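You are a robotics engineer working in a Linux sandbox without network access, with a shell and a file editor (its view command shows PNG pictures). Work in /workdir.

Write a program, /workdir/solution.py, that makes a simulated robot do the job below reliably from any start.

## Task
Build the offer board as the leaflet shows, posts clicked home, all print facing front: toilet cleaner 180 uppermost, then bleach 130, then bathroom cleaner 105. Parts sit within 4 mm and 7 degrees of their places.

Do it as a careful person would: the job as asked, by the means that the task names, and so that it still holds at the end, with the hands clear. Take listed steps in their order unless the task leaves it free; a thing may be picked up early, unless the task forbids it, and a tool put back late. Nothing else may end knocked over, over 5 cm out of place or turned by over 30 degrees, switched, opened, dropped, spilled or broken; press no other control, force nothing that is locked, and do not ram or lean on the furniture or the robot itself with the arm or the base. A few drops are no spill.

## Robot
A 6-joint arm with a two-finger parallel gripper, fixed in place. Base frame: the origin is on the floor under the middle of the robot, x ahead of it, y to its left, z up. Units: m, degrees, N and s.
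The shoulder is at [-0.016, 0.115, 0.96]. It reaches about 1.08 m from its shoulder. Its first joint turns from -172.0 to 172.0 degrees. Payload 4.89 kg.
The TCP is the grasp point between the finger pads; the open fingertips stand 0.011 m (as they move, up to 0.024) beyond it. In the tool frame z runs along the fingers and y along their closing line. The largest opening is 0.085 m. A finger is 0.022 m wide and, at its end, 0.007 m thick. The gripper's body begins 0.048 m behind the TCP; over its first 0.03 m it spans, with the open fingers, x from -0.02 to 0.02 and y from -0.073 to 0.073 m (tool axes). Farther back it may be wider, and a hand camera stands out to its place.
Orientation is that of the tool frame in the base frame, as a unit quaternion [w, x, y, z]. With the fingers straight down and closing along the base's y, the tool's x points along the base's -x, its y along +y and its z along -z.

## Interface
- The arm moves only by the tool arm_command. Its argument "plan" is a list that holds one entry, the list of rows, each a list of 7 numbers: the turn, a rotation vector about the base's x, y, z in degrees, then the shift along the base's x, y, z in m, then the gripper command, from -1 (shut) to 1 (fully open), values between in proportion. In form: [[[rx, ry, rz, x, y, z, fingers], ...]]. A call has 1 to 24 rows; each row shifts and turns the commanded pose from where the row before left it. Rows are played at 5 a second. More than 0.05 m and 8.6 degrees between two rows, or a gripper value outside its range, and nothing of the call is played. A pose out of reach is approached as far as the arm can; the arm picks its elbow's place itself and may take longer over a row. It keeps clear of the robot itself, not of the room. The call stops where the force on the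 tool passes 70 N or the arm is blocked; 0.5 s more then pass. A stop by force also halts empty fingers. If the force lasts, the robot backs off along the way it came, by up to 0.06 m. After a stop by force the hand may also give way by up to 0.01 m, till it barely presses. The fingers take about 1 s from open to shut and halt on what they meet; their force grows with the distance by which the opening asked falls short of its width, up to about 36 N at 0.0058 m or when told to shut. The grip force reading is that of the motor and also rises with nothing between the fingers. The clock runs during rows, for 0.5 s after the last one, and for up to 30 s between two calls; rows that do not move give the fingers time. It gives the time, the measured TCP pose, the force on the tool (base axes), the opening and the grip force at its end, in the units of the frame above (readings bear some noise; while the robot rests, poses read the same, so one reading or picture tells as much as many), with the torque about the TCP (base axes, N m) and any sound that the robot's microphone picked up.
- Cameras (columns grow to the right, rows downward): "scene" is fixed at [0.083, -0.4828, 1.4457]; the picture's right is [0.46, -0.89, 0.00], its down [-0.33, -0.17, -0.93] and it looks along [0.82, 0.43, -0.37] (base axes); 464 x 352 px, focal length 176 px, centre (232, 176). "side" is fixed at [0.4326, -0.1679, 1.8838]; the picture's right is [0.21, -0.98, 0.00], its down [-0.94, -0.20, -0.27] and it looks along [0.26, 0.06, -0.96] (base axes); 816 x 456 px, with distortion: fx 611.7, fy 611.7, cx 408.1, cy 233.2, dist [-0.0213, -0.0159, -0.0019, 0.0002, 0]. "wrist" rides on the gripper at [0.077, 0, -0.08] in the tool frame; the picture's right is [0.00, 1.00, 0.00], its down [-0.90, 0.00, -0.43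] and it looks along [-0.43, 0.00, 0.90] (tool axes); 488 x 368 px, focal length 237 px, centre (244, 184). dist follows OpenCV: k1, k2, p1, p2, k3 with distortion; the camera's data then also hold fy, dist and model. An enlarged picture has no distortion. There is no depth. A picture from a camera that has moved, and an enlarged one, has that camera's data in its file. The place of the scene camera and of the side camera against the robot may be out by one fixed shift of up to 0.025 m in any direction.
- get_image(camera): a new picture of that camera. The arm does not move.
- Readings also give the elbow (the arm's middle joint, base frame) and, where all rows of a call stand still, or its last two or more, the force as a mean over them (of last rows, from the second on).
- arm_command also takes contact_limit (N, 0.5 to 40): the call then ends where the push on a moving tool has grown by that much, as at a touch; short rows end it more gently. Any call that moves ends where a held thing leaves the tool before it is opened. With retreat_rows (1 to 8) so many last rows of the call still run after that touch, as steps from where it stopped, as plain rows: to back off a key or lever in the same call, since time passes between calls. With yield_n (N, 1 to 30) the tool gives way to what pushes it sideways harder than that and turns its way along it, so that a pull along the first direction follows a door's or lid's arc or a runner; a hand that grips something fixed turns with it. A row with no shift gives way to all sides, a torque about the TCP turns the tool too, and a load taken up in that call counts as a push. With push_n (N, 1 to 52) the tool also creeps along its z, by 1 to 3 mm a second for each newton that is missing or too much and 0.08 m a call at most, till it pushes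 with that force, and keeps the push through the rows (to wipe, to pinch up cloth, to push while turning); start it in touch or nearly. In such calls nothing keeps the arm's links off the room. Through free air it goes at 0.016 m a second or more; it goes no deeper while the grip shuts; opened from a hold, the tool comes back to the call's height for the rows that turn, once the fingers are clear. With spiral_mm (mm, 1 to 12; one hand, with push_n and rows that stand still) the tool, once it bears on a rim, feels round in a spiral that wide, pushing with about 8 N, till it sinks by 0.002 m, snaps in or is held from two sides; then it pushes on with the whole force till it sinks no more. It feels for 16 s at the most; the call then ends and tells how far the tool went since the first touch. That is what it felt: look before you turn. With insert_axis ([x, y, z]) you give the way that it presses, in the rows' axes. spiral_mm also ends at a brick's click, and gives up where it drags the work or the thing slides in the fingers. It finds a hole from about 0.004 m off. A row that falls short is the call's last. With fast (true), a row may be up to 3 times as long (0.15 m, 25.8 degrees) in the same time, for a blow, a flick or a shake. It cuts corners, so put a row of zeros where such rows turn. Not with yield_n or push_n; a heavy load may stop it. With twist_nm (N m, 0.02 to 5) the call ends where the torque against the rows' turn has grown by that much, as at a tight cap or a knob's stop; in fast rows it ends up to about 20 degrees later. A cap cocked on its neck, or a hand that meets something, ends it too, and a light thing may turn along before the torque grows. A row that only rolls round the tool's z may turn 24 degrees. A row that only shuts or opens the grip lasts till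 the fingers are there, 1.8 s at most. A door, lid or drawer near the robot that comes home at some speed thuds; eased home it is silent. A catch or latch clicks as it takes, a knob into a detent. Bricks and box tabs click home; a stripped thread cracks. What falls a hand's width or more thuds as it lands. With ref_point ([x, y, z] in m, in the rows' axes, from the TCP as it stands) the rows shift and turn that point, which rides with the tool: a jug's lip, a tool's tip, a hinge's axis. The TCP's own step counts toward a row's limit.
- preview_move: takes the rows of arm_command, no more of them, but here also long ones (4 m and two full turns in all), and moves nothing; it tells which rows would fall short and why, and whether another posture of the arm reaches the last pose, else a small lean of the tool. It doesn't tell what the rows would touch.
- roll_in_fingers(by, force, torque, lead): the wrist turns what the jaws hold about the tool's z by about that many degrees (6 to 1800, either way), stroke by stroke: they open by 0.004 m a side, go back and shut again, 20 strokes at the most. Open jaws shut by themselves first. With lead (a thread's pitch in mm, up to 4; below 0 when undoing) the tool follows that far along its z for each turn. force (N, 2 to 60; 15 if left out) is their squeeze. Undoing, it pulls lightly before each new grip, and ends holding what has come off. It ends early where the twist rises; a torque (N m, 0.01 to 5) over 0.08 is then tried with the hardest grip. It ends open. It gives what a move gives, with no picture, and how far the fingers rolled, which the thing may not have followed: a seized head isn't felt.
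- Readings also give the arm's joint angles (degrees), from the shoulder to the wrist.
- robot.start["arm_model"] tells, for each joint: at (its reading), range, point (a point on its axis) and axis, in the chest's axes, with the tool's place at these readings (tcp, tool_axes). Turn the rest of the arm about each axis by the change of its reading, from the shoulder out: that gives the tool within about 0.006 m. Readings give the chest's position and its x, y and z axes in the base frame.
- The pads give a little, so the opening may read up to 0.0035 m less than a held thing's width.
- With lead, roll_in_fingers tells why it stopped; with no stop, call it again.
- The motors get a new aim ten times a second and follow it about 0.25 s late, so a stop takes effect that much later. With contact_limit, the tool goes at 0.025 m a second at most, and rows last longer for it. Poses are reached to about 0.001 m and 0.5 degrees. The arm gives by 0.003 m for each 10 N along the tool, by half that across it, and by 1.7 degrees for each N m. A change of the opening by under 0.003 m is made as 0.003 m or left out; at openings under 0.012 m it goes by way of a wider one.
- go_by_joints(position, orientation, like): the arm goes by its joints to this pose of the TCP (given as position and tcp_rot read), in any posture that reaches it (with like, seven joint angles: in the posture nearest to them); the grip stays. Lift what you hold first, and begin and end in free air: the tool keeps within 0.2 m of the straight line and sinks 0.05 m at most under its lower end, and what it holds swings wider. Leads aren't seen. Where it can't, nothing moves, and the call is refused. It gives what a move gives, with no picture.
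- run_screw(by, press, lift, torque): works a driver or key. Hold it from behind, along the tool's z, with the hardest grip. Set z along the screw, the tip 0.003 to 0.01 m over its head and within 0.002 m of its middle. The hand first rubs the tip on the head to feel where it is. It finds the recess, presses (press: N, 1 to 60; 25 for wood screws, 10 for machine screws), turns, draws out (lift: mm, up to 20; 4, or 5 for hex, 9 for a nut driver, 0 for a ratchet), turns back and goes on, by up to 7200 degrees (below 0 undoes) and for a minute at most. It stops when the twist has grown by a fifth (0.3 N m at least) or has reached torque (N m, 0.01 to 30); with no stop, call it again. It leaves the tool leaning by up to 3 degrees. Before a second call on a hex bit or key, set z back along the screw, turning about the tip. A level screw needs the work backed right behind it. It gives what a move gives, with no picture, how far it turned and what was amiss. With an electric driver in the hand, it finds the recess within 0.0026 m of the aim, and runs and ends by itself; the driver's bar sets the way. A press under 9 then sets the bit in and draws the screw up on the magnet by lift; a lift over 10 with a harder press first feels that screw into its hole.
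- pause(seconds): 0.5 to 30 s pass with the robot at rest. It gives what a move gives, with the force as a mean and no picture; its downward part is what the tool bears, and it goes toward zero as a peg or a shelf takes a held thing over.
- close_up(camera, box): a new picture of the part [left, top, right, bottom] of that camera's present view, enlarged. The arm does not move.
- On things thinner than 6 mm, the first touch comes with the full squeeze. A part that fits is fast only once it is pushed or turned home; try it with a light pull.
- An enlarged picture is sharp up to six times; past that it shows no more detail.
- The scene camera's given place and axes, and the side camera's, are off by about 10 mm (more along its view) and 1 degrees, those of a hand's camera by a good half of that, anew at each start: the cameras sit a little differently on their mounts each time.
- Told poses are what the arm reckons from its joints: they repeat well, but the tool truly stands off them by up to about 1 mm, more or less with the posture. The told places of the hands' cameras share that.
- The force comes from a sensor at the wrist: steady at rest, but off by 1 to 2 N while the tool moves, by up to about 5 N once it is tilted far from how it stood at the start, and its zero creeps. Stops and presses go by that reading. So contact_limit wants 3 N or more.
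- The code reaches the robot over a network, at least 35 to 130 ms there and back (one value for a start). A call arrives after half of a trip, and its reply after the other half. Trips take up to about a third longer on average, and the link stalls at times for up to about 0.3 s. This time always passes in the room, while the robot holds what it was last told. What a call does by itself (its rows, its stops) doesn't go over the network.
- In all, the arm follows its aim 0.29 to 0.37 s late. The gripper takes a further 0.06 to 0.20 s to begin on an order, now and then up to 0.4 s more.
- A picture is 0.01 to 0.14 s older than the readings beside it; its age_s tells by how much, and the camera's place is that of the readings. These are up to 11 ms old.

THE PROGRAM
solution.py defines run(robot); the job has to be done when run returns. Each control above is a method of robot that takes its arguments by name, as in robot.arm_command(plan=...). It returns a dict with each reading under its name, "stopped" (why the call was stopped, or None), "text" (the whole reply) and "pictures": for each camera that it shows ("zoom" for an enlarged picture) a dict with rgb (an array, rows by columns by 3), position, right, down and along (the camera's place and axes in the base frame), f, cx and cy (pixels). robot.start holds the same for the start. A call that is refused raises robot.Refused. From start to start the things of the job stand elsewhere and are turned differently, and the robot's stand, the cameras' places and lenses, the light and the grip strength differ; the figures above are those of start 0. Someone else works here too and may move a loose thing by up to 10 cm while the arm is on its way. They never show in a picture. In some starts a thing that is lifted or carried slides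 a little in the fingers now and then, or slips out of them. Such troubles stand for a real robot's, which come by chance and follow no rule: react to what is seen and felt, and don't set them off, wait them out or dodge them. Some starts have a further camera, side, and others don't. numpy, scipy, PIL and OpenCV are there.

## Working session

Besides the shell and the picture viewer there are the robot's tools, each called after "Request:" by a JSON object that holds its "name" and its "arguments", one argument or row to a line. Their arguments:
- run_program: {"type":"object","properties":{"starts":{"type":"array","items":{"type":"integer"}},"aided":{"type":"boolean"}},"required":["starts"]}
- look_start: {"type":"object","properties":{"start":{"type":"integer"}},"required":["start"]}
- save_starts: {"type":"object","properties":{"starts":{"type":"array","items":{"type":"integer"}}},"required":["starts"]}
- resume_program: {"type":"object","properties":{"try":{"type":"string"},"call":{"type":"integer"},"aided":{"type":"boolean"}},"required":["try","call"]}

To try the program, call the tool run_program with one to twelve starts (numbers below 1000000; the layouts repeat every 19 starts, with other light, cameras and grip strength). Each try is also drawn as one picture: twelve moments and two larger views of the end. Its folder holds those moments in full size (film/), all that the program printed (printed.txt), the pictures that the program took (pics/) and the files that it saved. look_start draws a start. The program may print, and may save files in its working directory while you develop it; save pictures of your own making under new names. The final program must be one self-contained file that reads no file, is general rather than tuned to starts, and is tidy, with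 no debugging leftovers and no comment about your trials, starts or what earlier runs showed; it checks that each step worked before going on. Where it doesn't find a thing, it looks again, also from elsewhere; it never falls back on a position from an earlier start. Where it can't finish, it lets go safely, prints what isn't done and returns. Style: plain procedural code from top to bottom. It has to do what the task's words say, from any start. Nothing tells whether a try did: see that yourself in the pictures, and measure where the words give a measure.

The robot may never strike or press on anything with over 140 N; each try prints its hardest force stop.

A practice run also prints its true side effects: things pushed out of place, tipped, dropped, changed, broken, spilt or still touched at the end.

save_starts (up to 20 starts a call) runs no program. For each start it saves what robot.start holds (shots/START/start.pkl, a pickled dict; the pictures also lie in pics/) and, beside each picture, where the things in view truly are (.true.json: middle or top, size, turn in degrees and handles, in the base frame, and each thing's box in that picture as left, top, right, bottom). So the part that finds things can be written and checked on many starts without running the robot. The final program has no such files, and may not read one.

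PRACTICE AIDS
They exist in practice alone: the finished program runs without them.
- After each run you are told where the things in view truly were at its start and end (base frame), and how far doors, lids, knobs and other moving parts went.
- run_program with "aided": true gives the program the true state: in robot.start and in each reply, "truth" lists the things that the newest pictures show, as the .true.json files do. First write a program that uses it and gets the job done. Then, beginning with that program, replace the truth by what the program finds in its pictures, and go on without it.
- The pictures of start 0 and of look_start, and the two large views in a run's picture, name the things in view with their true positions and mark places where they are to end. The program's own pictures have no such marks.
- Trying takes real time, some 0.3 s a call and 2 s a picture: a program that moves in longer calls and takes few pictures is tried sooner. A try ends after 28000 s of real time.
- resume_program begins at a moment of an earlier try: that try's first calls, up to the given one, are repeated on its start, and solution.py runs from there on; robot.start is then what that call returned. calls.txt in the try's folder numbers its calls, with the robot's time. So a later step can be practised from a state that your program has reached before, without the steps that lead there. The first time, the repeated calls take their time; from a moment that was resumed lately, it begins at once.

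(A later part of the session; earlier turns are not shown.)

```bash
cd /workdir && ls && wc -l src/*.py dev.py off.py /tmp/main0.py && cat src/10_head.py src/20_shapes.py src/25_world.py
```

```text
__pycache__
cal0.npy
dev.py
lib0.py
log.sh
meas.py
mont.py
off.py
orth.py
pics
runs
shots
solution.py
src
start0
view
  115 src/10_head.py
   82 src/20_shapes.py
   44 src/25_world.py
  152 src/30_arm.py
   74 src/35_route.py
  148 src/40_fit.py
   20 src/45_calibrate.py
  101 src/60_grip.py
  158 src/70_handle.py
   43 dev.py
   32 off.py
   40 /tmp/main0.py
 1009 total
"""Builds the offer board of the leaflet: posts, three priced panels, header, caps and star.

Every part is found and measured with the wrist camera, by fitting its known shape to the
pictures. Poses are 4 x 4 matrices. A part's own axes are those it has in the finished board
(x to the back, y to the left, z up), with the origin in the middle of its lower edge.
"""
from itertools import groupby
from types import SimpleNamespace

import cv2
import numpy as np
from scipy.ndimage import gaussian_filter1d, map_coordinates
from scipy.optimize import least_squares
from scipy.spatial.transform import Rotation

job = SimpleNamespace()


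class Setback(Exception):
    """A step did not work; the text says why."""


# ---------------------------------------------------------------- poses and boxes

def shift(x=0.0, y=0.0, z=0.0):
    pose = np.eye(4)
    pose[:3, 3] = x, y, z
    return pose


def turn(x=0.0, y=0.0, z=0.0):
    """The pose of a rotation vector in degrees."""
    pose = np.eye(4)
    pose[:3, :3] = Rotation.from_rotvec([x, y, z], degrees=True).as_matrix()
    return pose


def inverse(pose):
    return np.linalg.inv(pose)


def apply(pose, points):
    return np.asarray(points) @ pose[:3, :3].T + pose[:3, 3]


def turn_between(a, b):
    """The rotation vector (degrees, base axes) that takes pose a to pose b."""
    return Rotation.from_matrix(b[:3, :3] @ a[:3, :3].T).as_rotvec(degrees=True)


def distance(a, b):
    return float(np.linalg.norm(a[:3, 3] - b[:3, 3]))


def angle(a, b):
    return float(np.linalg.norm(turn_between(a, b)))


def nudged(pose, step):
    """The pose moved in its own axes by three shifts (m) and three turns (rad)."""
    return pose @ shift(*step[:3]) @ turn(*np.degrees(step[3:]))


def box(x0, x1, y0, y1, z0, z1):
    """A set of one box. Each box is a 3 x 5 array: its axes, its middle, its half sizes."""
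    low, high = np.array([x0, y0, z0]), np.array([x1, y1, z1])
    return np.c_[np.eye(3), (low + high) / 2, np.abs(high - low) / 2][None]


def joined(*sets):
    return np.concatenate([np.zeros((0, 3, 5)), *sets])


def placed(pose, boxes):
    boxes = boxes.copy()
    boxes[:, :, :4] = pose[:3, :3] @ boxes[:, :, :4]
    boxes[:, :, 3] += pose[:3, 3]
    return boxes


def corners(boxes):
    signs = np.array([[x, y, z] for x in (-1, 1) for y in (-1, 1) for z in (-1, 1)])
    return np.einsum("nij,nkj->nki", boxes[:, :, :3], signs * boxes[:, None, :, 4]) + boxes[:, None, :, 3]


def gap(first, second, limit=0.03):
    """The least distance between two sets of boxes, up to the limit; below 0 they overlap."""
    reach = [np.einsum("nij,nj->ni", np.abs(s[:, :, :3]), s[:, :, 4]) for s in (first, second)]
    apart = np.abs(first[:, None, :, 3] - second[None, :, :, 3]) - reach[0][:, None] - reach[1][None]
    i, j = np.nonzero(apart.max(2) < limit)
    if not len(i):
        return limit
    a, b = first[i], second[j]
    axes_a, axes_b = a[:, :, :3].transpose(0, 2, 1), b[:, :, :3].transpose(0, 2, 1)
    crossed = np.cross(axes_a[:, :, None], axes_b[:, None]).reshape(-1, 9, 3)
    crossed /= np.maximum(np.linalg.norm(crossed, axis=2, keepdims=True), 1e-6)
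    axes = np.concatenate([axes_a, axes_b, crossed], 1)
    free = np.abs(axes @ (a[:, :, 3:4] - b[:, :, 3:4]))
    for s in (a, b):
        free -= np.abs(axes @ s[:, :, :3]) @ s[:, :, 4:]
    free[np.linalg.norm(axes, axis=2) < 0.5] = -1.0
    return min(limit, float(free.max(1).min()))


def hidden(eye, points, boxes):
    """Which of the points some box hides from the eye."""
    start = np.einsum("nij,ni->nj", boxes[:, :, :3], eye - boxes[:, :, 3])[:, None]
    way = (points - eye) @ boxes[:, :, :3]
    way[np.abs(way) < 1e-9] = 1e-9
    half = np.maximum(boxes[:, None, :, 4] - 0.0002, 0)
    a, b = (-half - start) / way, (half - start) / way
    enter, leave = np.minimum(a, b).max(2), np.maximum(a, b).min(2)
    return ((enter < leave) & (enter < 1) & (leave > 0)).any(0)


# ---------------------------------------------------------------- the kit

def outline(points):
    points = np.array(points, float)
    return np.stack([points, np.roll(points, -1, 0)], 1)


def level_outline(half_x, half_y, z, x=0.0, y=0.0):
    return outline([(x + i * half_x, y + j * half_y, z) for i, j in ((-1, -1), (1, -1), (1, 1), (-1, 1))])


def box_edges(boxes):
    pairs = [(i, i | bit) for i in range(8) for bit in (1, 2, 4) if not i & bit]
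    return corners(boxes)[:, pairs].reshape(-1, 2, 3)


def shape(boxes, *edges):
    """Solid boxes, which hide and collide, and the edges that show in pictures."""
    points = corners(boxes).reshape(-1, 3)
    return SimpleNamespace(boxes=boxes, edges=np.concatenate(edges), middle=(points.min(0) + points.max(0)) / 2)


POST_Y = (0.111, -0.111)
POST_LENGTH = 0.2145
SOCKET_DEPTH = 0.014
PANEL_HEIGHT = 0.05
SLOT_X, SLOT_Y = -0.0212, (-0.002, -0.036, -0.070)
LEDGE_TOP, SLOT_FLOOR = 0.010, 0.003
HEADER_TOP, STAR_DEPTH = 0.053, 0.012
CAP_DEPTH = 0.012


def base_shape():
    """The base, with its origin on top, midway between the sockets."""
    slab = box(-0.05, 0.04, -0.14, 0.14, -0.02, 0)
    return shape(slab, box_edges(slab), *[level_outline(0.0093, 0.0133, 0, y=y) for y in POST_Y])


def post_shape():
    bar = box(-0.008, 0.008, -0.012, 0.012, 0, POST_LENGTH)
    grooves = box_edges(box(-0.0023, 0.0023, -0.012, 0.012, 0.02, POST_LENGTH - 0.005))
    return shape(bar, [e for e in box_edges(bar) if e[:, 2].min() < 0.1],
                 [e for e in grooves if e[0, 2] != e[1, 2]], level_outline(0.0028, 0.0011, POST_LENGTH),
                 *[level_outline(0.00165, 0.012, POST_LENGTH, x=x) for x in (-0.00635, 0.00635)])


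def panel_shape():
    boxes = joined(box(-0.002, 0.002, -0.1075, 0.1075, 0, PANEL_HEIGHT),
                   box(-0.028, -0.002, -0.092, 0.092, 0, LEDGE_TOP))
    return shape(boxes, box_edges(boxes), *[level_outline(0.0035, 0.0147, LEDGE_TOP, SLOT_X, y) for y in SLOT_Y])


def header_shape():
    boxes = joined(box(-0.002, 0.002, -0.1075, 0.1075, 0, 0.04), box(-0.007, 0.007, -0.016, 0.016, 0.039, HEADER_TOP))
    return shape(boxes, box_edges(boxes), level_outline(0.0035, 0.0095, HEADER_TOP))


def tile_shape():
    plate = box(-0.002, 0.002, -0.013, 0.013, 0, 0.04)
    return shape(plate, box_edges(plate))


def cap_shape():
    block = box(-0.012, 0.012, -0.016, 0.016, 0, 0.016)
    return shape(block, box_edges(block), level_outline(0.0095, 0.0135, 0))


def star_shape():
    square = box(-0.002, 0.002, -0.0208, 0.0208, -0.0208, 0.0208)
    boxes = joined(*[placed(shift(z=0.044) @ turn(x=a), square) for a in (15, 45, 75)],
                   box(-0.002, 0.002, -0.008, 0.008, 0, 0.03))
    rim = [((0.024 if k % 2 else 0.03) * np.sin(k * np.pi / 12),
            0.044 + (0.024 if k % 2 else 0.03) * np.cos(k * np.pi / 12)) for k in range(-10, 11)]
    rim += [(0.008, 0.0205), (0.008, 0.0), (-0.008, 0.0), (-0.008, 0.0205)]
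    return shape(boxes, *[outline([(x, y, z) for y, z in rim]) for x in (-0.002, 0.002)],
                 [[(-0.002, y, z), (0.002, y, z)] for y, z in rim])


SHAPES = {"base": base_shape(), "post": post_shape(), "panel": panel_shape(), "header": header_shape(),
          "tile": tile_shape(), "cap": cap_shape(), "star": star_shape()}


# ---------------------------------------------------------------- what stands where

# The table, the tray and its holders, and the room behind the tray, all in the base's axes.
FIXTURES = joined(box(-0.237, 0.6, -0.7, 0.7, -0.1, -0.029), box(-0.2, 0.118, -0.405, 0.405, -0.029, -0.02),
                  box(-0.184, -0.048, -0.384, -0.16, -0.02, -0.011), box(-0.161, -0.137, -0.025, 0.025, -0.02, -0.012),
                  box(0.066, 0.096, 0.17, 0.4, -0.02, -0.01), box(0.036, 0.086, -0.345, -0.2, -0.02, 0.01),
                  box(0.16, 0.4, -0.6, 0.6, -0.029, 0.07))


def new_part(name, kind, parent=None, seat=None, entry=0.0, **more):
    """A part ends at its seat in the parent's axes, which lies by entry under where it first touches."""
    part = SimpleNamespace(name=name, kind=kind, shape=SHAPES[kind], parent=parent, seat=seat, entry=entry,
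                           pose=None, last_seen=None, home=False, **more)
    job.parts.append(part)
    return part


def move_part(part, pose):
    """Corrects the pose of a part, and that of all that is built onto it."""
    for child in job.parts:
        if child.parent is part and child.home:
            move_part(child, pose @ inverse(part.pose) @ child.pose)
    part.pose = pose


def goal_of(part):
    parent = part.parent
    return (parent.pose if parent.home else goal_of(parent)) @ part.seat


def points_of(part, pose=None):
    return corners(placed(part.pose if pose is None else pose, part.shape.boxes)).reshape(-1, 3)


def part_boxes(*but):
    """The boxes of all parts that have been found, but for these and the one in the hand."""
    return joined(*[placed(part.pose, part.shape.boxes) for part in job.parts
                    if part.pose is not None and not any(part is other for other in (job.held, *but))])


def obstacles(*but):
    return joined(job.fixtures, part_boxes(*but))
```

```bash
cd /workdir && cat src/30_arm.py src/35_route.py
```

```text
# ---------------------------------------------------------------- the arm and the hand

SHOULDER = np.array([0.06, 0.0, 0.96])
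UPPER_ARM, FOREARM, WRIST_SIDE, WRIST_LINK, WRIST_TO_TCP = 0.425, 0.392, 0.134, 0.1, 0.242
JOINT_LOW = np.radians([-100, -45, 10, -20, 25, -170])
JOINT_HIGH = np.radians([100, 100, 155, 225, 155, 170])
FULL_OPENING = 0.085
UP = np.array([0.0, 0.0, 1.0])
DOWNWARD = turn(y=180)


def joints_for(tool):
    """The joint angles (rad, elbow up) that give this tool pose, or None if it is out of reach."""
    wrist = tool[:3, 3] - WRIST_TO_TCP * tool[:3, 2] - SHOULDER
    radius = np.hypot(wrist[0], wrist[1])
    if radius < 0.2:
        return None
    pan = np.arctan2(wrist[1], wrist[0]) - np.arcsin(WRIST_SIDE / radius)
    ahead, left = np.array([np.cos(pan), np.sin(pan), 0]), np.array([-np.sin(pan), np.cos(pan), 0])
    forward, sideways, upward = tool[:3, 2] @ ahead, tool[:3, 2] @ left, tool[2, 2]
    slope = np.arctan2(-forward, -upward)
    link = np.cos(slope) * ahead - np.sin(slope) * UP
    out, high = (wrist - WRIST_LINK * link) @ ahead, (wrist - WRIST_LINK * link)[2]
    bend = (out ** 2 + high ** 2 - UPPER_ARM ** 2 - FOREARM ** 2) / (2 * UPPER_ARM * FOREARM)
    if abs(bend) > 1:
        return None
    elbow = np.arccos(bend)
    lift = np.arctan2(out, high) - np.arctan2(FOREARM * np.sin(elbow), UPPER_ARM + FOREARM * bend)
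    roll = np.arctan2(tool[:3, 1] @ link, -tool[:3, 0] @ link)
    joints = np.array([pan, lift, elbow, lift + elbow - slope, np.arccos(sideways), roll])
    return joints if np.all(joints > JOINT_LOW) and np.all(joints < JOINT_HIGH) else None


def arm_frames(joints):
    """Frames at the elbow, at the forearm's end and at the wrist's middle, and the tool's pose."""
    pan, lift, elbow, wrist, swing, roll = np.degrees(joints)
    at_elbow = shift(*SHOULDER) @ turn(z=pan) @ turn(y=lift) @ shift(z=UPPER_ARM) @ turn(y=elbow)
    at_end = at_elbow @ shift(z=FOREARM) @ turn(y=-wrist)
    at_wrist = at_end @ shift(WRIST_LINK, WRIST_SIDE) @ turn(x=90 - swing)
    return at_elbow, at_end, at_wrist, at_wrist @ shift(z=-WRIST_TO_TCP) @ DOWNWARD @ turn(z=roll)


def fingertip(opening):
    """How far the fingertips stand beyond the TCP."""
    return np.sqrt(0.057 ** 2 - (opening / 2 - 0.0057) ** 2) - 0.033


def hand_boxes(opening):
    """Fingers, linkage, body and camera of the hand in the tool frame; the two pads come first."""
    half, tip = opening / 2, fingertip(opening)
    links = [(0.011, 0.007, 0.038, 0.0), (0.008, 0.0132, 0.04, 0.007), (0.017, 0.017, 0.056, 0.036),
             (0.012, 0.032, 0.056, 0.040)]
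    fingers = [box(-x, x, side * half, side * (half + y), tip - back, tip - front)
               for x, y, back, front in links for side in (-1, 1)]
    wide = 0.052 + half * 0.52
    return joined(*fingers, box(-0.02, 0.02, -wide, wide, -0.06, tip - 0.056),
                  box(-0.02, 0.02, -0.069, 0.069, -0.108, -0.052),
                  box(-0.04, 0.04, -0.021, 0.021, -0.2, -0.088), box(-0.021, 0.021, -0.04, 0.04, -0.2, -0.088),
                  box(-0.032, 0.032, -0.032, 0.032, -0.2, -0.088), box(-0.048, 0, -0.01, 0.01, -0.19, -0.17),
                  box(-0.064, -0.03, -0.02, 0.02, -0.135, -0.078),
                  box(0.062, 0.103, -0.019, 0.019, -0.128, -0.081), box(0.03, 0.07, -0.01, 0.01, -0.142, -0.11))


FOREARM_BOX = box(-0.04, 0.04, -0.033, 0.047, 0.0, FOREARM)
WRIST_BOXES = box(-0.042, 0.042, -0.055, 0.18, -0.042, 0.042), box(-0.11, 0.042, -0.042, 0.042, -0.06, 0.06)


def robot_boxes(tool, hand):
    """The boxes of the hand and of the outer arm at a tool pose, or None if it is out of reach."""
    joints = joints_for(tool)
    if joints is None:
        return None
    at_elbow, at_end, at_wrist, _ = arm_frames(joints)
    return joined(placed(tool, hand), placed(at_elbow, FOREARM_BOX), placed(at_end, WRIST_BOXES[0]),
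                  placed(at_wrist, WRIST_BOXES[1]))


def clearance(tools, hand, obstacles):
    """The least gap between the robot and the obstacles over these tool poses; -1 if out of reach."""
    sets = [robot_boxes(tool, hand) for tool in tools]
    return -1.0 if any(s is None for s in sets) else gap(joined(*sets), obstacles)


# ---------------------------------------------------------------- moving

def note(reply):
    """Keeps the readings of a reply."""
    w, x, y, z = reply["tcp_rot"]
    job.tool = shift(*reply["position"])
    job.tool[:3, :3] = Rotation.from_quat([x, y, z, w]).as_matrix()
    job.force = np.array(reply.get("mean force", reply["force"]))
    job.opening = reply["grip_width"]
    job.reply = reply
    job.clicked |= any(word in reply["text"].partition("heard:")[2] for word in ("snap", "click"))
    if job.held and job.opening < 0.4 * job.move.grip.width:
        part, job.held, job.aim = job.held, None, job.tool
        part.pose, part.last_seen = None, (job.tool @ job.in_hand)[:3, 3]
        raise Setback("it slipped out of the fingers")


def play(tools, rest=0, **options):
    """Moves the commanded pose through these tool poses, a row each. False if it was stopped."""
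    fingers = float(np.clip(2 * job.asked_opening / FULL_OPENING - 1, -1, 1))
    tools = [job.aim, *tools]
    tools += [tools[-1]] * rest
    for first in range(0, len(tools) - 1, 24):
        batch = tools[first:first + 25]
        rows = [[*turn_between(a, b).tolist(), *(b[:3, 3] - a[:3, 3]).tolist(), fingers]
                for a, b in zip(batch, batch[1:])]
        reply = job.robot.arm_command(plan=[rows], **options)
        note(reply)
        if reply["stopped"] or "out of reach" in reply["text"]:
            job.aim = job.tool
            if "on the row's line" in reply["text"]:
                way = [pose for a, b in zip(batch, batch[1:]) for pose in line(a, b, 0.0002)]
                job.aim = min(way, key=lambda pose: distance(pose, job.tool))
            return False
        job.aim = batch[-1]
    return True


def line(a, b, step=0.02):
    """Tool poses on the straight way from a (left out) to b."""
    count = int(np.ceil(max(distance(a, b) / step, angle(a, b) / min(7.0, step * 500), 1) - 1e-6))
    rotation, poses = turn_between(a, b), []
    for share in np.arange(1, count + 1) / count:
        pose = turn(*rotation * share) @ a
        pose[:3, 3] = a[:3, 3] + share * (b[:3, 3] - a[:3, 3])
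        poses.append(pose)
    return poses


def swing(a, b):
    """Tool poses from a (left out) to b with the joints turning evenly, starting and ending gently."""
    start, end = joints_for(a), joints_for(b)
    if start is None or end is None:
        return None
    count = int(max(distance(a, b) / 0.03, angle(a, b) / 5.5)) + 2
    while True:
        shares = np.linspace(0, 1, count + 1)[1:]
        shares -= 0.6 * np.sin(2 * np.pi * shares) / (2 * np.pi)
        poses = [arm_frames(start + share * (end - start))[3] for share in shares]
        if all(distance(p, q) < 0.048 and angle(p, q) < 8.4 for p, q in zip([a] + poses, poses)):
            return poses
        count += 1 + count // 8


def set_fingers(opening):
    job.asked_opening = opening
    play([], rest=3)


def lifted(tool, height, back):
    """The tool pose raised and drawn back toward the robot, further back if reach demands it."""
    inward = np.r_[SHOULDER[:2] - tool[:2, 3], 0]
    for extra in np.arange(0, 0.2, 0.02):
        pose = shift(*(inward / np.linalg.norm(inward) * (back + extra) + height * UP)) @ tool
        if joints_for(pose) is not None:
            return pose
    return tool


def room_along(start, tools, hand, obstacles):
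    """The least gap to the obstacles on the way through these tool poses."""
    way = [pose for a, b in zip([start] + tools, tools) for pose in line(a, b, 0.015)]
    return clearance(way, hand, obstacles)


def route(start, goal, hand, obstacles):
    """Tool poses that lead clear of the obstacles: up, across and down. None if there is no way."""
    tight = [np.clip(clearance([end], hand, obstacles) - 0.001, 0.002, 0.012) for end in (start, goal)]
    for wanted, back in ((0.029, 0.0), (0.029, 0.1), (0.012, 0.0), (0.012, 0.1)):
        for level in np.arange(0.0, 0.4, 0.02):
            top = min(start[2, 3], goal[2, 3]) + level
            first, last = [lifted(end, max(top - end[2, 3], 0), back) for end in (start, goal)]
            if clearance([first, last], hand, obstacles) < wanted:
                continue
            across = swing(first, last)
            if across is None or clearance(across, hand, obstacles) < wanted:
                continue
            rise, fall = line(start, first, 0.025), line(last, goal, 0.025)
            if (room_along(first, across, hand, obstacles) >= 0.01
                    and clearance(line(start, first, 0.005), hand, obstacles) >= tight[0]
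                    and clearance(line(last, goal, 0.005), hand, obstacles) >= tight[1]):
                return rise + [first] + across + fall
    return None


def carried_boxes():
    """The hand and what it holds, the latter also as low as it may slide."""
    hand = joined(hand_boxes(job.opening), hand_boxes(job.asked_opening)[:9])
    if job.held is None:
        return hand
    sunk = shift(*job.tool[2, :3] * -0.012) @ job.in_hand
    return joined(hand, placed(job.in_hand, job.held.shape.boxes), placed(sunk, job.held.shape.boxes))


def travel(goal):
    """Takes the hand through free air to the goal, feeling its way where it passes near things."""
    hand, things = carried_boxes(), obstacles()
    path = route(job.aim, goal, hand, things)
    if path is None:
        raise Setback("there is no free way for the arm")
    near = [clearance([pose], hand, things) < 0.016 for pose in [job.aim] + path]
    steps = [(near[k] or near[k + 1], pose) for k, pose in enumerate(path)]
    for guarded, group in groupby(steps, key=lambda step: step[0]):
        if not play([pose for _, pose in group], rest=1, **({"contact_limit": 10} if guarded else {})):
            raise Setback("the arm was stopped on its way")
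    if distance(job.aim, job.tool) > 0.0025 or angle(job.aim, job.tool) > 1:
        job.aim = job.tool
        feel_to(goal, 10)


def feel_to(goal, limit, rest=1):
    """A straight move that must meet nothing."""
    if not play(line(job.aim, goal, 0.005), rest=rest, contact_limit=limit):
        raise Setback("the hand met something")


def viewpoint(target, yaw, slope, span, offset=12):
    """The tool pose whose camera sees the target from this far, along this heading and slope."""
    eye = apply(shift(*target) @ turn(z=yaw) @ turn(y=-slope), span * UP)
    axes = turn(z=yaw) @ turn(y=offset - slope) @ DOWNWARD
    return shift(*(eye - apply(axes, job.mount[:3, 3]))) @ axes
```

```bash
cd /workdir && cat src/40_fit.py src/45_calibrate.py
```

```text
# ---------------------------------------------------------------- pictures and fitting shapes to them

def camera_pose(picture):
    pose = shift(*picture["position"])
    pose[:3, :3] = Rotation.from_matrix(np.c_[picture["right"], picture["down"], picture["along"]]).as_matrix()
    return pose


def as_view(picture):
    """A wrist picture with the tool pose and the finger opening at which it was taken."""
    rgb = np.asarray(picture["rgb"])
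    tool = camera_pose(picture) @ inverse(job.told_mount)
    tool[:3, 3] = job.tool[:3, 3]
    return SimpleNamespace(rgb=rgb, image=np.sqrt(rgb.astype(np.float32) * 255), f=picture["f"], tool=tool,
                           centre=np.array([picture["cx"] - 0.5, picture["cy"] - 0.5]), opening=job.opening)


def project(view, points, mount=None):
    """Pixels and depths of points."""
    local = apply(inverse(view.tool @ (job.mount if mount is None else mount)), points)
    return view.centre + view.f * local[..., :2] / np.maximum(local[..., 2:], 0.01), local[..., 2]


def eye_of(view):
    return (view.tool @ job.mount)[:3, 3]


def on_level(view, pixels, z):
    """Where the rays of these pixels meet a level plane."""
    flat = (np.asarray(pixels) - view.centre) / view.f
    rays = np.concatenate([flat, np.ones_like(flat[..., :1])], -1) @ (view.tool @ job.mount)[:3, :3].T
    return eye_of(view) + rays * (z - eye_of(view)[2]) / np.minimum(rays[..., 2:], -0.01)


def in_picture(view, pixels, border=0):
    return np.all((pixels >= border) & (pixels <= np.array(view.rgb.shape[1::-1]) - 1 - border), -1)


def snap(points=None, margin=0.01):
    """A wrist picture, enlarged to the part of it that holds the points."""
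    height, width = job.lens.rgb.shape[:2]
    size = np.array([width, height], float)
    low, span = np.zeros(2), size
    if points is not None:
        job.lens.tool = job.tool
        pixels, depths = project(job.lens, np.reshape(points, (-1, 3)))
        pad = job.lens.f * margin / np.maximum(depths, 0.05)[:, None]
        first, last = np.clip((pixels - pad).min(0), 0, size), np.clip((pixels + pad).max(0), 0, size)
        span = size * np.clip(((last - first) / size).max(), 1 / 6, 1)
        low = np.clip((first + last - span) / 2, 0, size - span)
    reply = job.robot.close_up(camera="wrist", box=[*low.tolist(), *(low + span).tolist()])
    return as_view(reply["pictures"]["zoom"])


def edge_points(model, pose, view, blockers):
    """Points (in the part's axes) on the edges that show, their picture normals and their weights."""
    depth = max(project(view, apply(pose, model.middle))[1], 0.08)
    ways = model.edges[:, 1] - model.edges[:, 0]
    counts = np.clip(np.linalg.norm(ways, axis=1) * view.f / depth / 7, 3, 150).astype(int)
    edge = np.repeat(np.arange(len(counts)), counts)
    shares = np.concatenate([(np.arange(n) + 1) / (n + 1) for n in counts])
    points = model.edges[edge, 0] + shares[:, None] * ways[edge]
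    world = apply(pose, points)
    pixels, depths = project(view, world)
    along = project(view, apply(pose, points + 1e-3 * ways[edge]))[0] - pixels
    length = np.linalg.norm(along, axis=1)
    keep = np.nonzero(in_picture(view, pixels, 5) & (depths > 0.03) & (length > 0.005))[0]
    solids = joined(placed(pose, model.boxes), blockers, placed(view.tool, hand_boxes(view.opening)[:-2]))
    keep = keep[~hidden(eye_of(view), world[keep], solids)]
    keep = keep[::1 + len(keep) // 450]
    normals = along[keep, ::-1] * (-1, 1) / length[keep, None]
    per_edge = np.bincount(edge[keep], minlength=len(counts))[edge[keep]]
    return points[keep], normals, per_edge ** -0.5


def colour_steps(view, pixels, normals, reach):
    """The offsets (px) and strengths (0 to 1) of the clearest colour steps along each normal."""
    offsets = np.arange(-reach - 3, reach + 4, dtype=np.float32)
    tangents = normals[:, ::-1] * (1, -1)
    profile = 0
    for side in (-2, -1, 0, 1, 2):
        grid = ((pixels + side * tangents)[:, None] + offsets[:, None] * normals[:, None]).astype(np.float32)
        profile = profile + cv2.remap(view.image, grid, None, cv2.INTER_LINEAR, borderMode=cv2.BORDER_REPLICATE) / 5
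    slope = np.linalg.norm(gaussian_filter1d(profile, 0.9, axis=1, order=1), axis=2)
    noise = max(np.percentile(slope, 25), 0.25)
    before, here, after = slope[:, 2:-4], slope[:, 3:-3], slope[:, 4:-2]
    peaks = np.where((here > before) & (here >= after), np.maximum(here - 2.5 * noise, 0), 0)
    places = offsets[3:-3] + 0.5 * (before - after) / np.minimum(before - 2 * here + after, -1e-6)
    best = np.argsort(-peaks, axis=1)[:, :7]
    peaks = np.take_along_axis(peaks, best, 1)
    return np.take_along_axis(places, best, 1), peaks / (peaks + 2.5 * noise + 0.5)


def fit_shape(model, pose, views, doubt, blockers=joined(), pivot=None):
    """Moves a shape till its edges lie on the colour steps of the views.

    doubt holds the expected errors of the pose: three shifts (mm) and three turns (degrees) about
    the pivot frame, by default level at the part's middle. The result has the pose, the share of
    the shown edges that found a step (support) and the matches for each view.
    """
    pivot = shift(*apply(pose, model.middle)) if pivot is None else pivot
    sigma = np.r_[np.array(doubt[:3]) / 1000, np.radians(doubt[3:])]
    held_at = inverse(pivot) @ pose
    random, state = np.random.default_rng(0), np.zeros(6)
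    result = SimpleNamespace(pose=pose, support=0.0, evidence=0.0, matches=[])
    for breadth, tries in ((1.0, 400), (0.3, 60), (0.05, 1)):
        pose = nudged(pivot, state * sigma) @ held_at
        rows, sampled = [], []
        for view in views:
            points, normals, weights = edge_points(model, pose, view, blockers)
            if len(points) < 3:
                continue
            pixels, depths = project(view, apply(pose, points))
            moved = [apply(nudged(pivot, (state + 0.01 * e) * sigma) @ held_at, points) for e in np.eye(6)]
            slopes = ((project(view, np.array(moved))[0] - pixels) * normals).sum(2).T / 0.01
            spread = np.linalg.norm(slopes, axis=1) * breadth
            reach = int(np.clip(2.5 * np.percentile(spread, 90) + 4, 6, 60))
            blur = np.maximum(0.8, (0.00015 if len(views) > 1 else 0.00005) * view.f / depths)
            rows.append((slopes, weights, blur, spread, *colour_steps(view, pixels, normals, reach)))
            sampled.append((view, points, pixels, normals))
        if not rows:
            return result
        slopes, weights, blur, spread, places, strengths = map(np.concatenate, zip(*rows))
        steps = random.normal(size=(tries, 6)) * breadth * np.linspace(0, 1.3, tries)[:, None]
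        for k, loose in enumerate((0.3, 0.2, 0.12, 0.07, 0.04, 0.02, 0.01, 0, 0, 0)):
            width = blur + loose * spread
            misses = places - (steps @ slopes.T)[:, :, None]
            fits = strengths * np.exp(-0.5 * (misses / width[:, None]) ** 2)
            nearest = fits.argmax(2)[:, :, None]
            fits, misses = np.take_along_axis(fits, nearest, 2)[..., 0], np.take_along_axis(misses, nearest, 2)[..., 0]
            scores = fits @ weights - 0.5 * ((state + steps) ** 2).sum(1)
            order = np.argsort(-scores)[:max(1, len(steps) * 2 // 3) if k > 1 else None]
            steps, fits, misses = steps[order], fits[order], misses[order]
            pull = (fits * weights / width ** 2)[:, :, None] * slopes
            normal = pull.transpose(0, 2, 1) @ slopes + np.eye(6)
            steps = steps + np.linalg.solve(normal, ((pull * misses[:, :, None]).sum(1) - state - steps)[..., None])[..., 0]
        state = state + steps[0]
    result.pose = nudged(pivot, state * sigma) @ held_at
    result.support, result.evidence = float(fits[0] @ weights / weights.sum()), float((fits[0] - 0.3) @ weights)
    found = misses[0] + slopes @ steps[0]
    for view, points, pixels, normals in sampled:
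        count = len(points)
        good = fits[0, :count] > 0.3
        result.matches.append((view, points[good], (pixels + found[:count, None] * normals)[good], normals[good]))
        found, fits = found[count:], fits[:, count:]
    return result


def calibrate(base, views):
    """Finds the base's pose and the camera's true seat on the hand from views on all sides."""
    told, start, state = job.mount, base, np.zeros(12)
    sigma = np.array([0.05] * 3 + [0.1] * 3 + [0.006] * 3 + [0.012] * 3)
    for doubt in ((8, 8, 8, 1, 1, 2), (2, 2, 2, 0.3, 0.3, 0.5), (0.7, 0.7, 0.7, 0.2, 0.2, 0.2)):
        fits = [fit_shape(SHAPES["base"], base, [view], doubt) for view in views]
        matches = [match for fit in fits for match in fit.matches]

        def misses(state):
            pose, mount = nudged(start, state[:6]), nudged(told, state[6:])
            return np.concatenate([state / sigma] + [
                ((project(view, apply(pose, points), mount)[0] - pixels) * normals).sum(1)
                for view, points, pixels, normals in matches])

        solved = least_squares(misses, state, loss="soft_l1", x_scale=sigma)
        state = solved.x
        base, job.mount = nudged(start, state[:6]), nudged(told, state[6:])
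    return base, min(fit.support for fit in fits), float(np.median(np.abs(solved.fun)))
```

```bash
cd /workdir && cat src/60_grip.py src/70_handle.py
```

```text
# ---------------------------------------------------------------- choosing a grip

X, Y, Z = np.eye(3)

# Where the pads can pinch each kind of part: the point, the closing line, the width and a cost.
GRIP_SITES = {
    "post": [((0, 0, z), side * axis, width, cost + extra) for z, cost in ((0.19, 0), (0.15, 0.1), (0.11, 0.2))
             for axis, width, extra in ((Y, 0.024, 0), (X, 0.016, 0.2)) for side in (1, -1)],
    "panel": [((0, side * y, 0.032), side * -X, 0.004, cost + extra) for y, cost in ((0.018, 0), (0.03, 0.3))
              for side, extra in ((1, 0), (-1, 0.5))]
    + [((-0.016, y, 0.005), side * Z, 0.01, 2 + y * 10) for y in (0.0, 0.03, 0.05) for side in (1, -1)],
    "tile": [((0, 0, z), side * X, 0.004, cost) for z, cost in ((0.03, 0), (0.034, 0.3)) for side in (1, -1)]
    + [((0, 0, 0.03), side * Y, 0.026, 1) for side in (1, -1)],
    "header": [((0, 0, 0.0495), side * axis, width, cost) for axis, width, cost in ((Y, 0.032, 0), (X, 0.014, 1))
               for side in (1, -1)],
    "cap": [((0, 0, 0.011), side * axis, width, cost) for axis, width, cost in
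            ((Y, 0.032, 0), (X, 0.024, 0.1), (Z, 0.016, 1)) for side in (1, -1)],
    "star": [((0, 0, 0.054), side * X, 0.004, 0) for side in (1, -1)]
    + [((0, 0, 0.044), side * Y, 0.06, 1) for side in (1, -1)],
}
LEANS = sorted({*range(-30, 31, 5), *range(-180, 180, 15)})
STANDOFF = 0.06


def all_grips(part):
    """The ways to hold a part, cheapest first. Each has the tool's pose in the part's axes."""
    grips = []
    for point, closing, width, cost in GRIP_SITES[part.kind]:
        straight = X if closing[2] else -Z
        frame = shift(*point)
        frame[:3, :3] = np.c_[np.cross(closing, straight), closing, straight]
        for lean in LEANS:
            tool = frame @ turn(y=lean) @ shift(z=0.007 - fingertip(width))
            if gap(placed(tool, hand_boxes(width + 0.004)), part.shape.boxes) < 0.0015:
                continue
            foot = apply(inverse(tool @ job.mount), np.zeros(3))
            unseen = not -0.7 < foot[1] / max(foot[2], 0.01) < 0.3
            grips.append(SimpleNamespace(tool=tool, width=width, cost=cost + abs(lean) / 60 + 0.5 * unseen))
    return sorted(grips, key=lambda grip: grip.cost)


def crowding(tools, opening, things):
    """A cost for how near the robot comes to things at these tool poses; infinite if it can't go."""
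    hand = hand_boxes(opening)
    fingers = joined(*[placed(tool, hand[:6]) for tool in tools])
    closest = gap(fingers, things)
    if closest < 0.0003:
        return np.inf
    body = clearance(tools, hand[6:], things)
    if body < 0.003:
        return np.inf
    beside = gap(placed(shift(z=0.005), fingers), things)
    return 100 * max(0.012 - body, 0) + 200 * max(0.004 - beside, 0) + 300 * max(0.002 - closest, 0)


def lift_height(part):
    return 0.05 if part.kind == "post" else 0.035


def picking_cost(part, pose, grip, things):
    """The cost of taking the part from this pose with the grip, and the best opening for it."""
    tool = pose @ grip.tool
    if joints_for(shift(z=lift_height(part)) @ tool) is None:
        return np.inf, 0.0
    way = [tool @ shift(z=-back) for back in (0.0, 0.02, 0.04, STANDOFF)]
    options = []
    for play_room, cost in ((0.012, 0), (0.008, 0.1), (0.005, 0.4), (0.003, 1)):
        opening = min(grip.width + 2 * play_room, FULL_OPENING)
        if gap(placed(grip.tool, hand_boxes(opening)), part.shape.boxes) > 0.002:
            options.append((cost + crowding(way, opening, things), opening))
            if options[-1][0] < 0.2:
                break
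    return min(options, default=(np.inf, 0.0))


def release_opening(grip):
    return grip.width + 0.005


def placing_cost(goal, rise, grip, things):
    """The cost of lowering a part to the goal from so high above it, and of leaving it there."""
    tool = goal @ grip.tool
    way = [shift(z=z) @ tool for z in np.linspace(0, rise, 2 + int(rise / 0.04))] + [tool @ shift(z=-0.04)]
    facing_robot = 0.3 * max(tool[0, 0], 0)
    return facing_robot + crowding(way, release_opening(grip), things)


def best_move(part, pose, goals, rise):
    """The cheapest way to take the part from the pose to one of the goals, or None."""
    things, best = obstacles(part), None
    for grip in all_grips(part):
        if best and grip.cost >= best.cost:
            break
        picking, opening = picking_cost(part, pose, grip, things)
        for goal in goals if picking < np.inf else []:
            cost = grip.cost + picking + placing_cost(goal, rise, grip, things)
            if cost < (best.cost if best else np.inf):
                best = SimpleNamespace(grip=grip, opening=opening, goal=goal, cost=cost)
    return best


# ---------------------------------------------------------------- taking and fitting one part

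HOVER = 0.03
SEARCH = [(0, 0), (1.3, 0), (-1.3, 0), (0, 1.5), (0, -1.5), (1.3, 1.5), (-1.3, -1.5), (1.3, -1.5), (-1.3, 1.5)]


def pick(part, move):
    """Looks at the part from just above the grip, takes it and lifts it."""
    grip, job.move, job.asked_opening = move.grip, move, move.opening
    travel(part.pose @ grip.tool @ shift(z=-STANDOFF))
    fit = fit_shape(part.shape, part.pose, [snap(points_of(part), 0.025)], (2, 2, 0.5, 0.3, 0.3, 1.5), obstacles(part))
    trace("before grip", fit.support, fit.evidence, inverse(part.pose) @ fit.pose)
    part.pose = fit.pose
    tool = part.pose @ grip.tool
    feel_to(tool @ inverse(job.tool) @ job.aim, 6)
    trace("at grip", inverse(tool) @ job.tool)
    set_fingers(0.0)
    trace("gripped", job.opening, job.reply["gripper_force"], job.force)
    if not -0.004 < job.opening - grip.width < 0.002 or job.opening < 0.002:
        raise Setback("the fingers did not close on it as expected")
    job.in_hand = shift(*(inverse(job.tool) @ tool)[:3, 3] * (1, 0, 1)) @ inverse(grip.tool)
    job.held = part
    feel_to(shift(z=lift_height(part)) @ job.aim, 25)


def measure_in_hand(view):
    """Finds how the held part sits in the fingers; it may have slid down and turned."""
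    part, pose = job.held, view.tool @ job.in_hand
    pivot = view.tool @ shift(z=fingertip(job.opening) - 0.007)
    firm = fit_shape(part.shape, pose, [view], (1, 0.5, 1, 0.5, 1, 0.5), obstacles(), pivot)
    fits = [fit_shape(part.shape, shift(z=-sunk) @ pose, [view], (2, 0.5, 3, 0.5, 4, 0.5), obstacles(), pivot)
            for sunk in (0.003, 0.009, 0.015, 0.021)]
    slid = max(fits, key=lambda fit: fit.evidence)
    best = slid if slid.evidence > 1.15 * firm.evidence + 1 else firm
    trace("in hand", firm.support, firm.evidence, inverse(pose) @ firm.pose, "slid" if best is slid else "", slid.support, slid.evidence, inverse(pose) @ slid.pose)
    job.in_hand = inverse(view.tool) @ best.pose


def measure_parent(part, view):
    """Corrects the pose of what the held part goes into."""
    parent = part.parent
    blockers = joined(obstacles(parent), placed(view.tool @ job.in_hand, part.shape.boxes))
    fit = fit_shape(parent.shape, parent.pose, [view], (1, 1, 0.3, 0.15, 0.15, 0.3), blockers)
    trace("parent", fit.support, fit.evidence, inverse(parent.pose) @ fit.pose)
    move_part(parent, fit.pose)


def settle(pose):
    """Brings the held part to the pose, from a little above, again till its foot is right."""
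    target = pose @ inverse(job.in_hand)
    foot = lambda: (job.tool @ job.in_hand)[:3, 3]
    if angle(job.tool, target) > 0.45:
        aim = target @ inverse(job.tool) @ job.aim
    else:
        aim = shift(*(pose[:3, 3] - foot())) @ job.aim
    for _ in range(4):
        above = shift(z=0.005) @ aim
        if not play(line(job.aim, above, 0.005) + line(above, aim, 0.003), rest=2, contact_limit=5):
            raise Setback("it touched too early")
        miss = pose[:3, 3] - foot()
        trace("settle", miss * 1000, turn_between(job.tool, target))
        if np.linalg.norm(miss[:2]) < 0.0005:
            return
        aim = shift(*0.8 * miss) @ aim


def height_over(goal):
    return (job.tool @ job.in_hand)[2, 3] - goal[2, 3]


def press(force, free, till_click=False):
    """Pushes down in short steps, giving way sideways, till the force is reached or the hand has sunk."""
    start = job.tool[2, 3]
    for _ in range(16):
        load = job.force - free
        if load[2] > force or start - job.tool[2, 3] > 0.004 or (till_click and job.clicked):
            return
        aside = np.clip(0.00012 * load[:2] * (np.abs(load[:2]) > 2), -0.001, 0.001)
        play([shift(*aside, -0.002) @ job.aim], rest=2)
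        trace("press", (job.tool[2, 3] - start) * 1000, job.force - free, job.reply["text"])


def ease_off(free):
    """Takes the push off without lifting the hand."""
    play(line(job.aim, shift(z=max(job.tool[2, 3] - job.aim[2, 3], 0)) @ job.aim, 0.004), rest=2)


def lower(goal, near_enough):
    """Lowers the held part till it bears. True if that is at the goal's height."""
    free = job.force
    for _ in range(5):
        if height_over(goal) > -0.002:
            play(line(job.aim, shift(z=-height_over(goal) - 0.004) @ job.aim, 0.004), contact_limit=4)
        stopped_at = height_over(goal)
        trace("down", inverse(goal) @ job.tool @ job.in_hand, job.force - free, job.reply["text"])
        press(3 if stopped_at < near_enough else 8, free)
        if height_over(goal) < near_enough or height_over(goal) > stopped_at - 0.001:
            break
    ease_off(free)
    return height_over(goal) < near_enough


def let_go():
    part, job.held = job.held, None
    part.pose = job.tool @ job.in_hand
    set_fingers(release_opening(job.move.grip))
    feel_to(job.aim @ shift(z=-STANDOFF), 8)


def insert(part):
    """Carries the held part over its place, lines it up and lowers it home."""
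    flip = inverse(goal_of(part)) @ job.move.goal
    flip = turn(z=180) if flip[0, 0] < 0 else np.eye(4)
    goal = lambda: goal_of(part) @ flip
    travel(shift(z=part.entry + HOVER) @ goal() @ inverse(job.in_hand))
    view = snap(np.r_[points_of(part, job.tool @ job.in_hand), [apply(goal(), part.entry * UP)]], 0.015)
    measure_in_hand(view)
    measure_parent(part, view)
    for aside in SEARCH:
        settle(shift(z=part.entry + 0.004) @ goal() @ shift(*np.array(aside) / 1000))
        if lower(goal(), min(part.entry / 2, 0.005)):
            break
    else:
        raise Setback("it does not go in")
    trace("seated", inverse(goal()) @ job.tool @ job.in_hand)
    if PRESS.get(part.kind):
        free = job.force
        press(PRESS[part.kind], free)
        ease_off(free)
    let_go()
    part.pose = goal()


def push_home(part, top, force):
    """Pushes on the top of a part with the shut fingers."""
    job.asked_opening, job.clicked = 0.0, False
    tool = shift(*apply(part.pose, top) + fingertip(0) * UP) @ job.base.pose @ shift(*-job.base.pose[:3, 3] * 0) 
    tool = job.base.pose @ DOWNWARD
    tool[:3, 3] = apply(part.pose, top) + fingertip(0) * UP
    travel(shift(z=0.025) @ tool)
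    play([], rest=2)
    free = job.force
    play(line(job.aim, shift(z=-0.004) @ tool @ inverse(job.tool) @ shift(z=0) @ job.aim, 0.004), contact_limit=5)
    trace("touch", (job.tool[2, 3] - tool[2, 3]) * 1000)
    press(force, free, till_click=True)
    play(line(job.aim, shift(z=0.04) @ tool, 0.008), rest=1)


def check(part):
    view = snap(points_of(part), 0.015)
    tilt = 3 if part.kind in ("tile", "star") else 0.5
    fit = fit_shape(part.shape, part.pose, [view], (0.7, 1.2, 1, 0.5, tilt, 0.7), obstacles(part), part.pose)
    trace("left", fit.support, fit.evidence, inverse(part.pose) @ fit.pose)
    if part.kind == "panel":
        part.pose = part.pose @ shift(y=(inverse(part.pose) @ fit.pose)[1, 3])
    part.home = True
```

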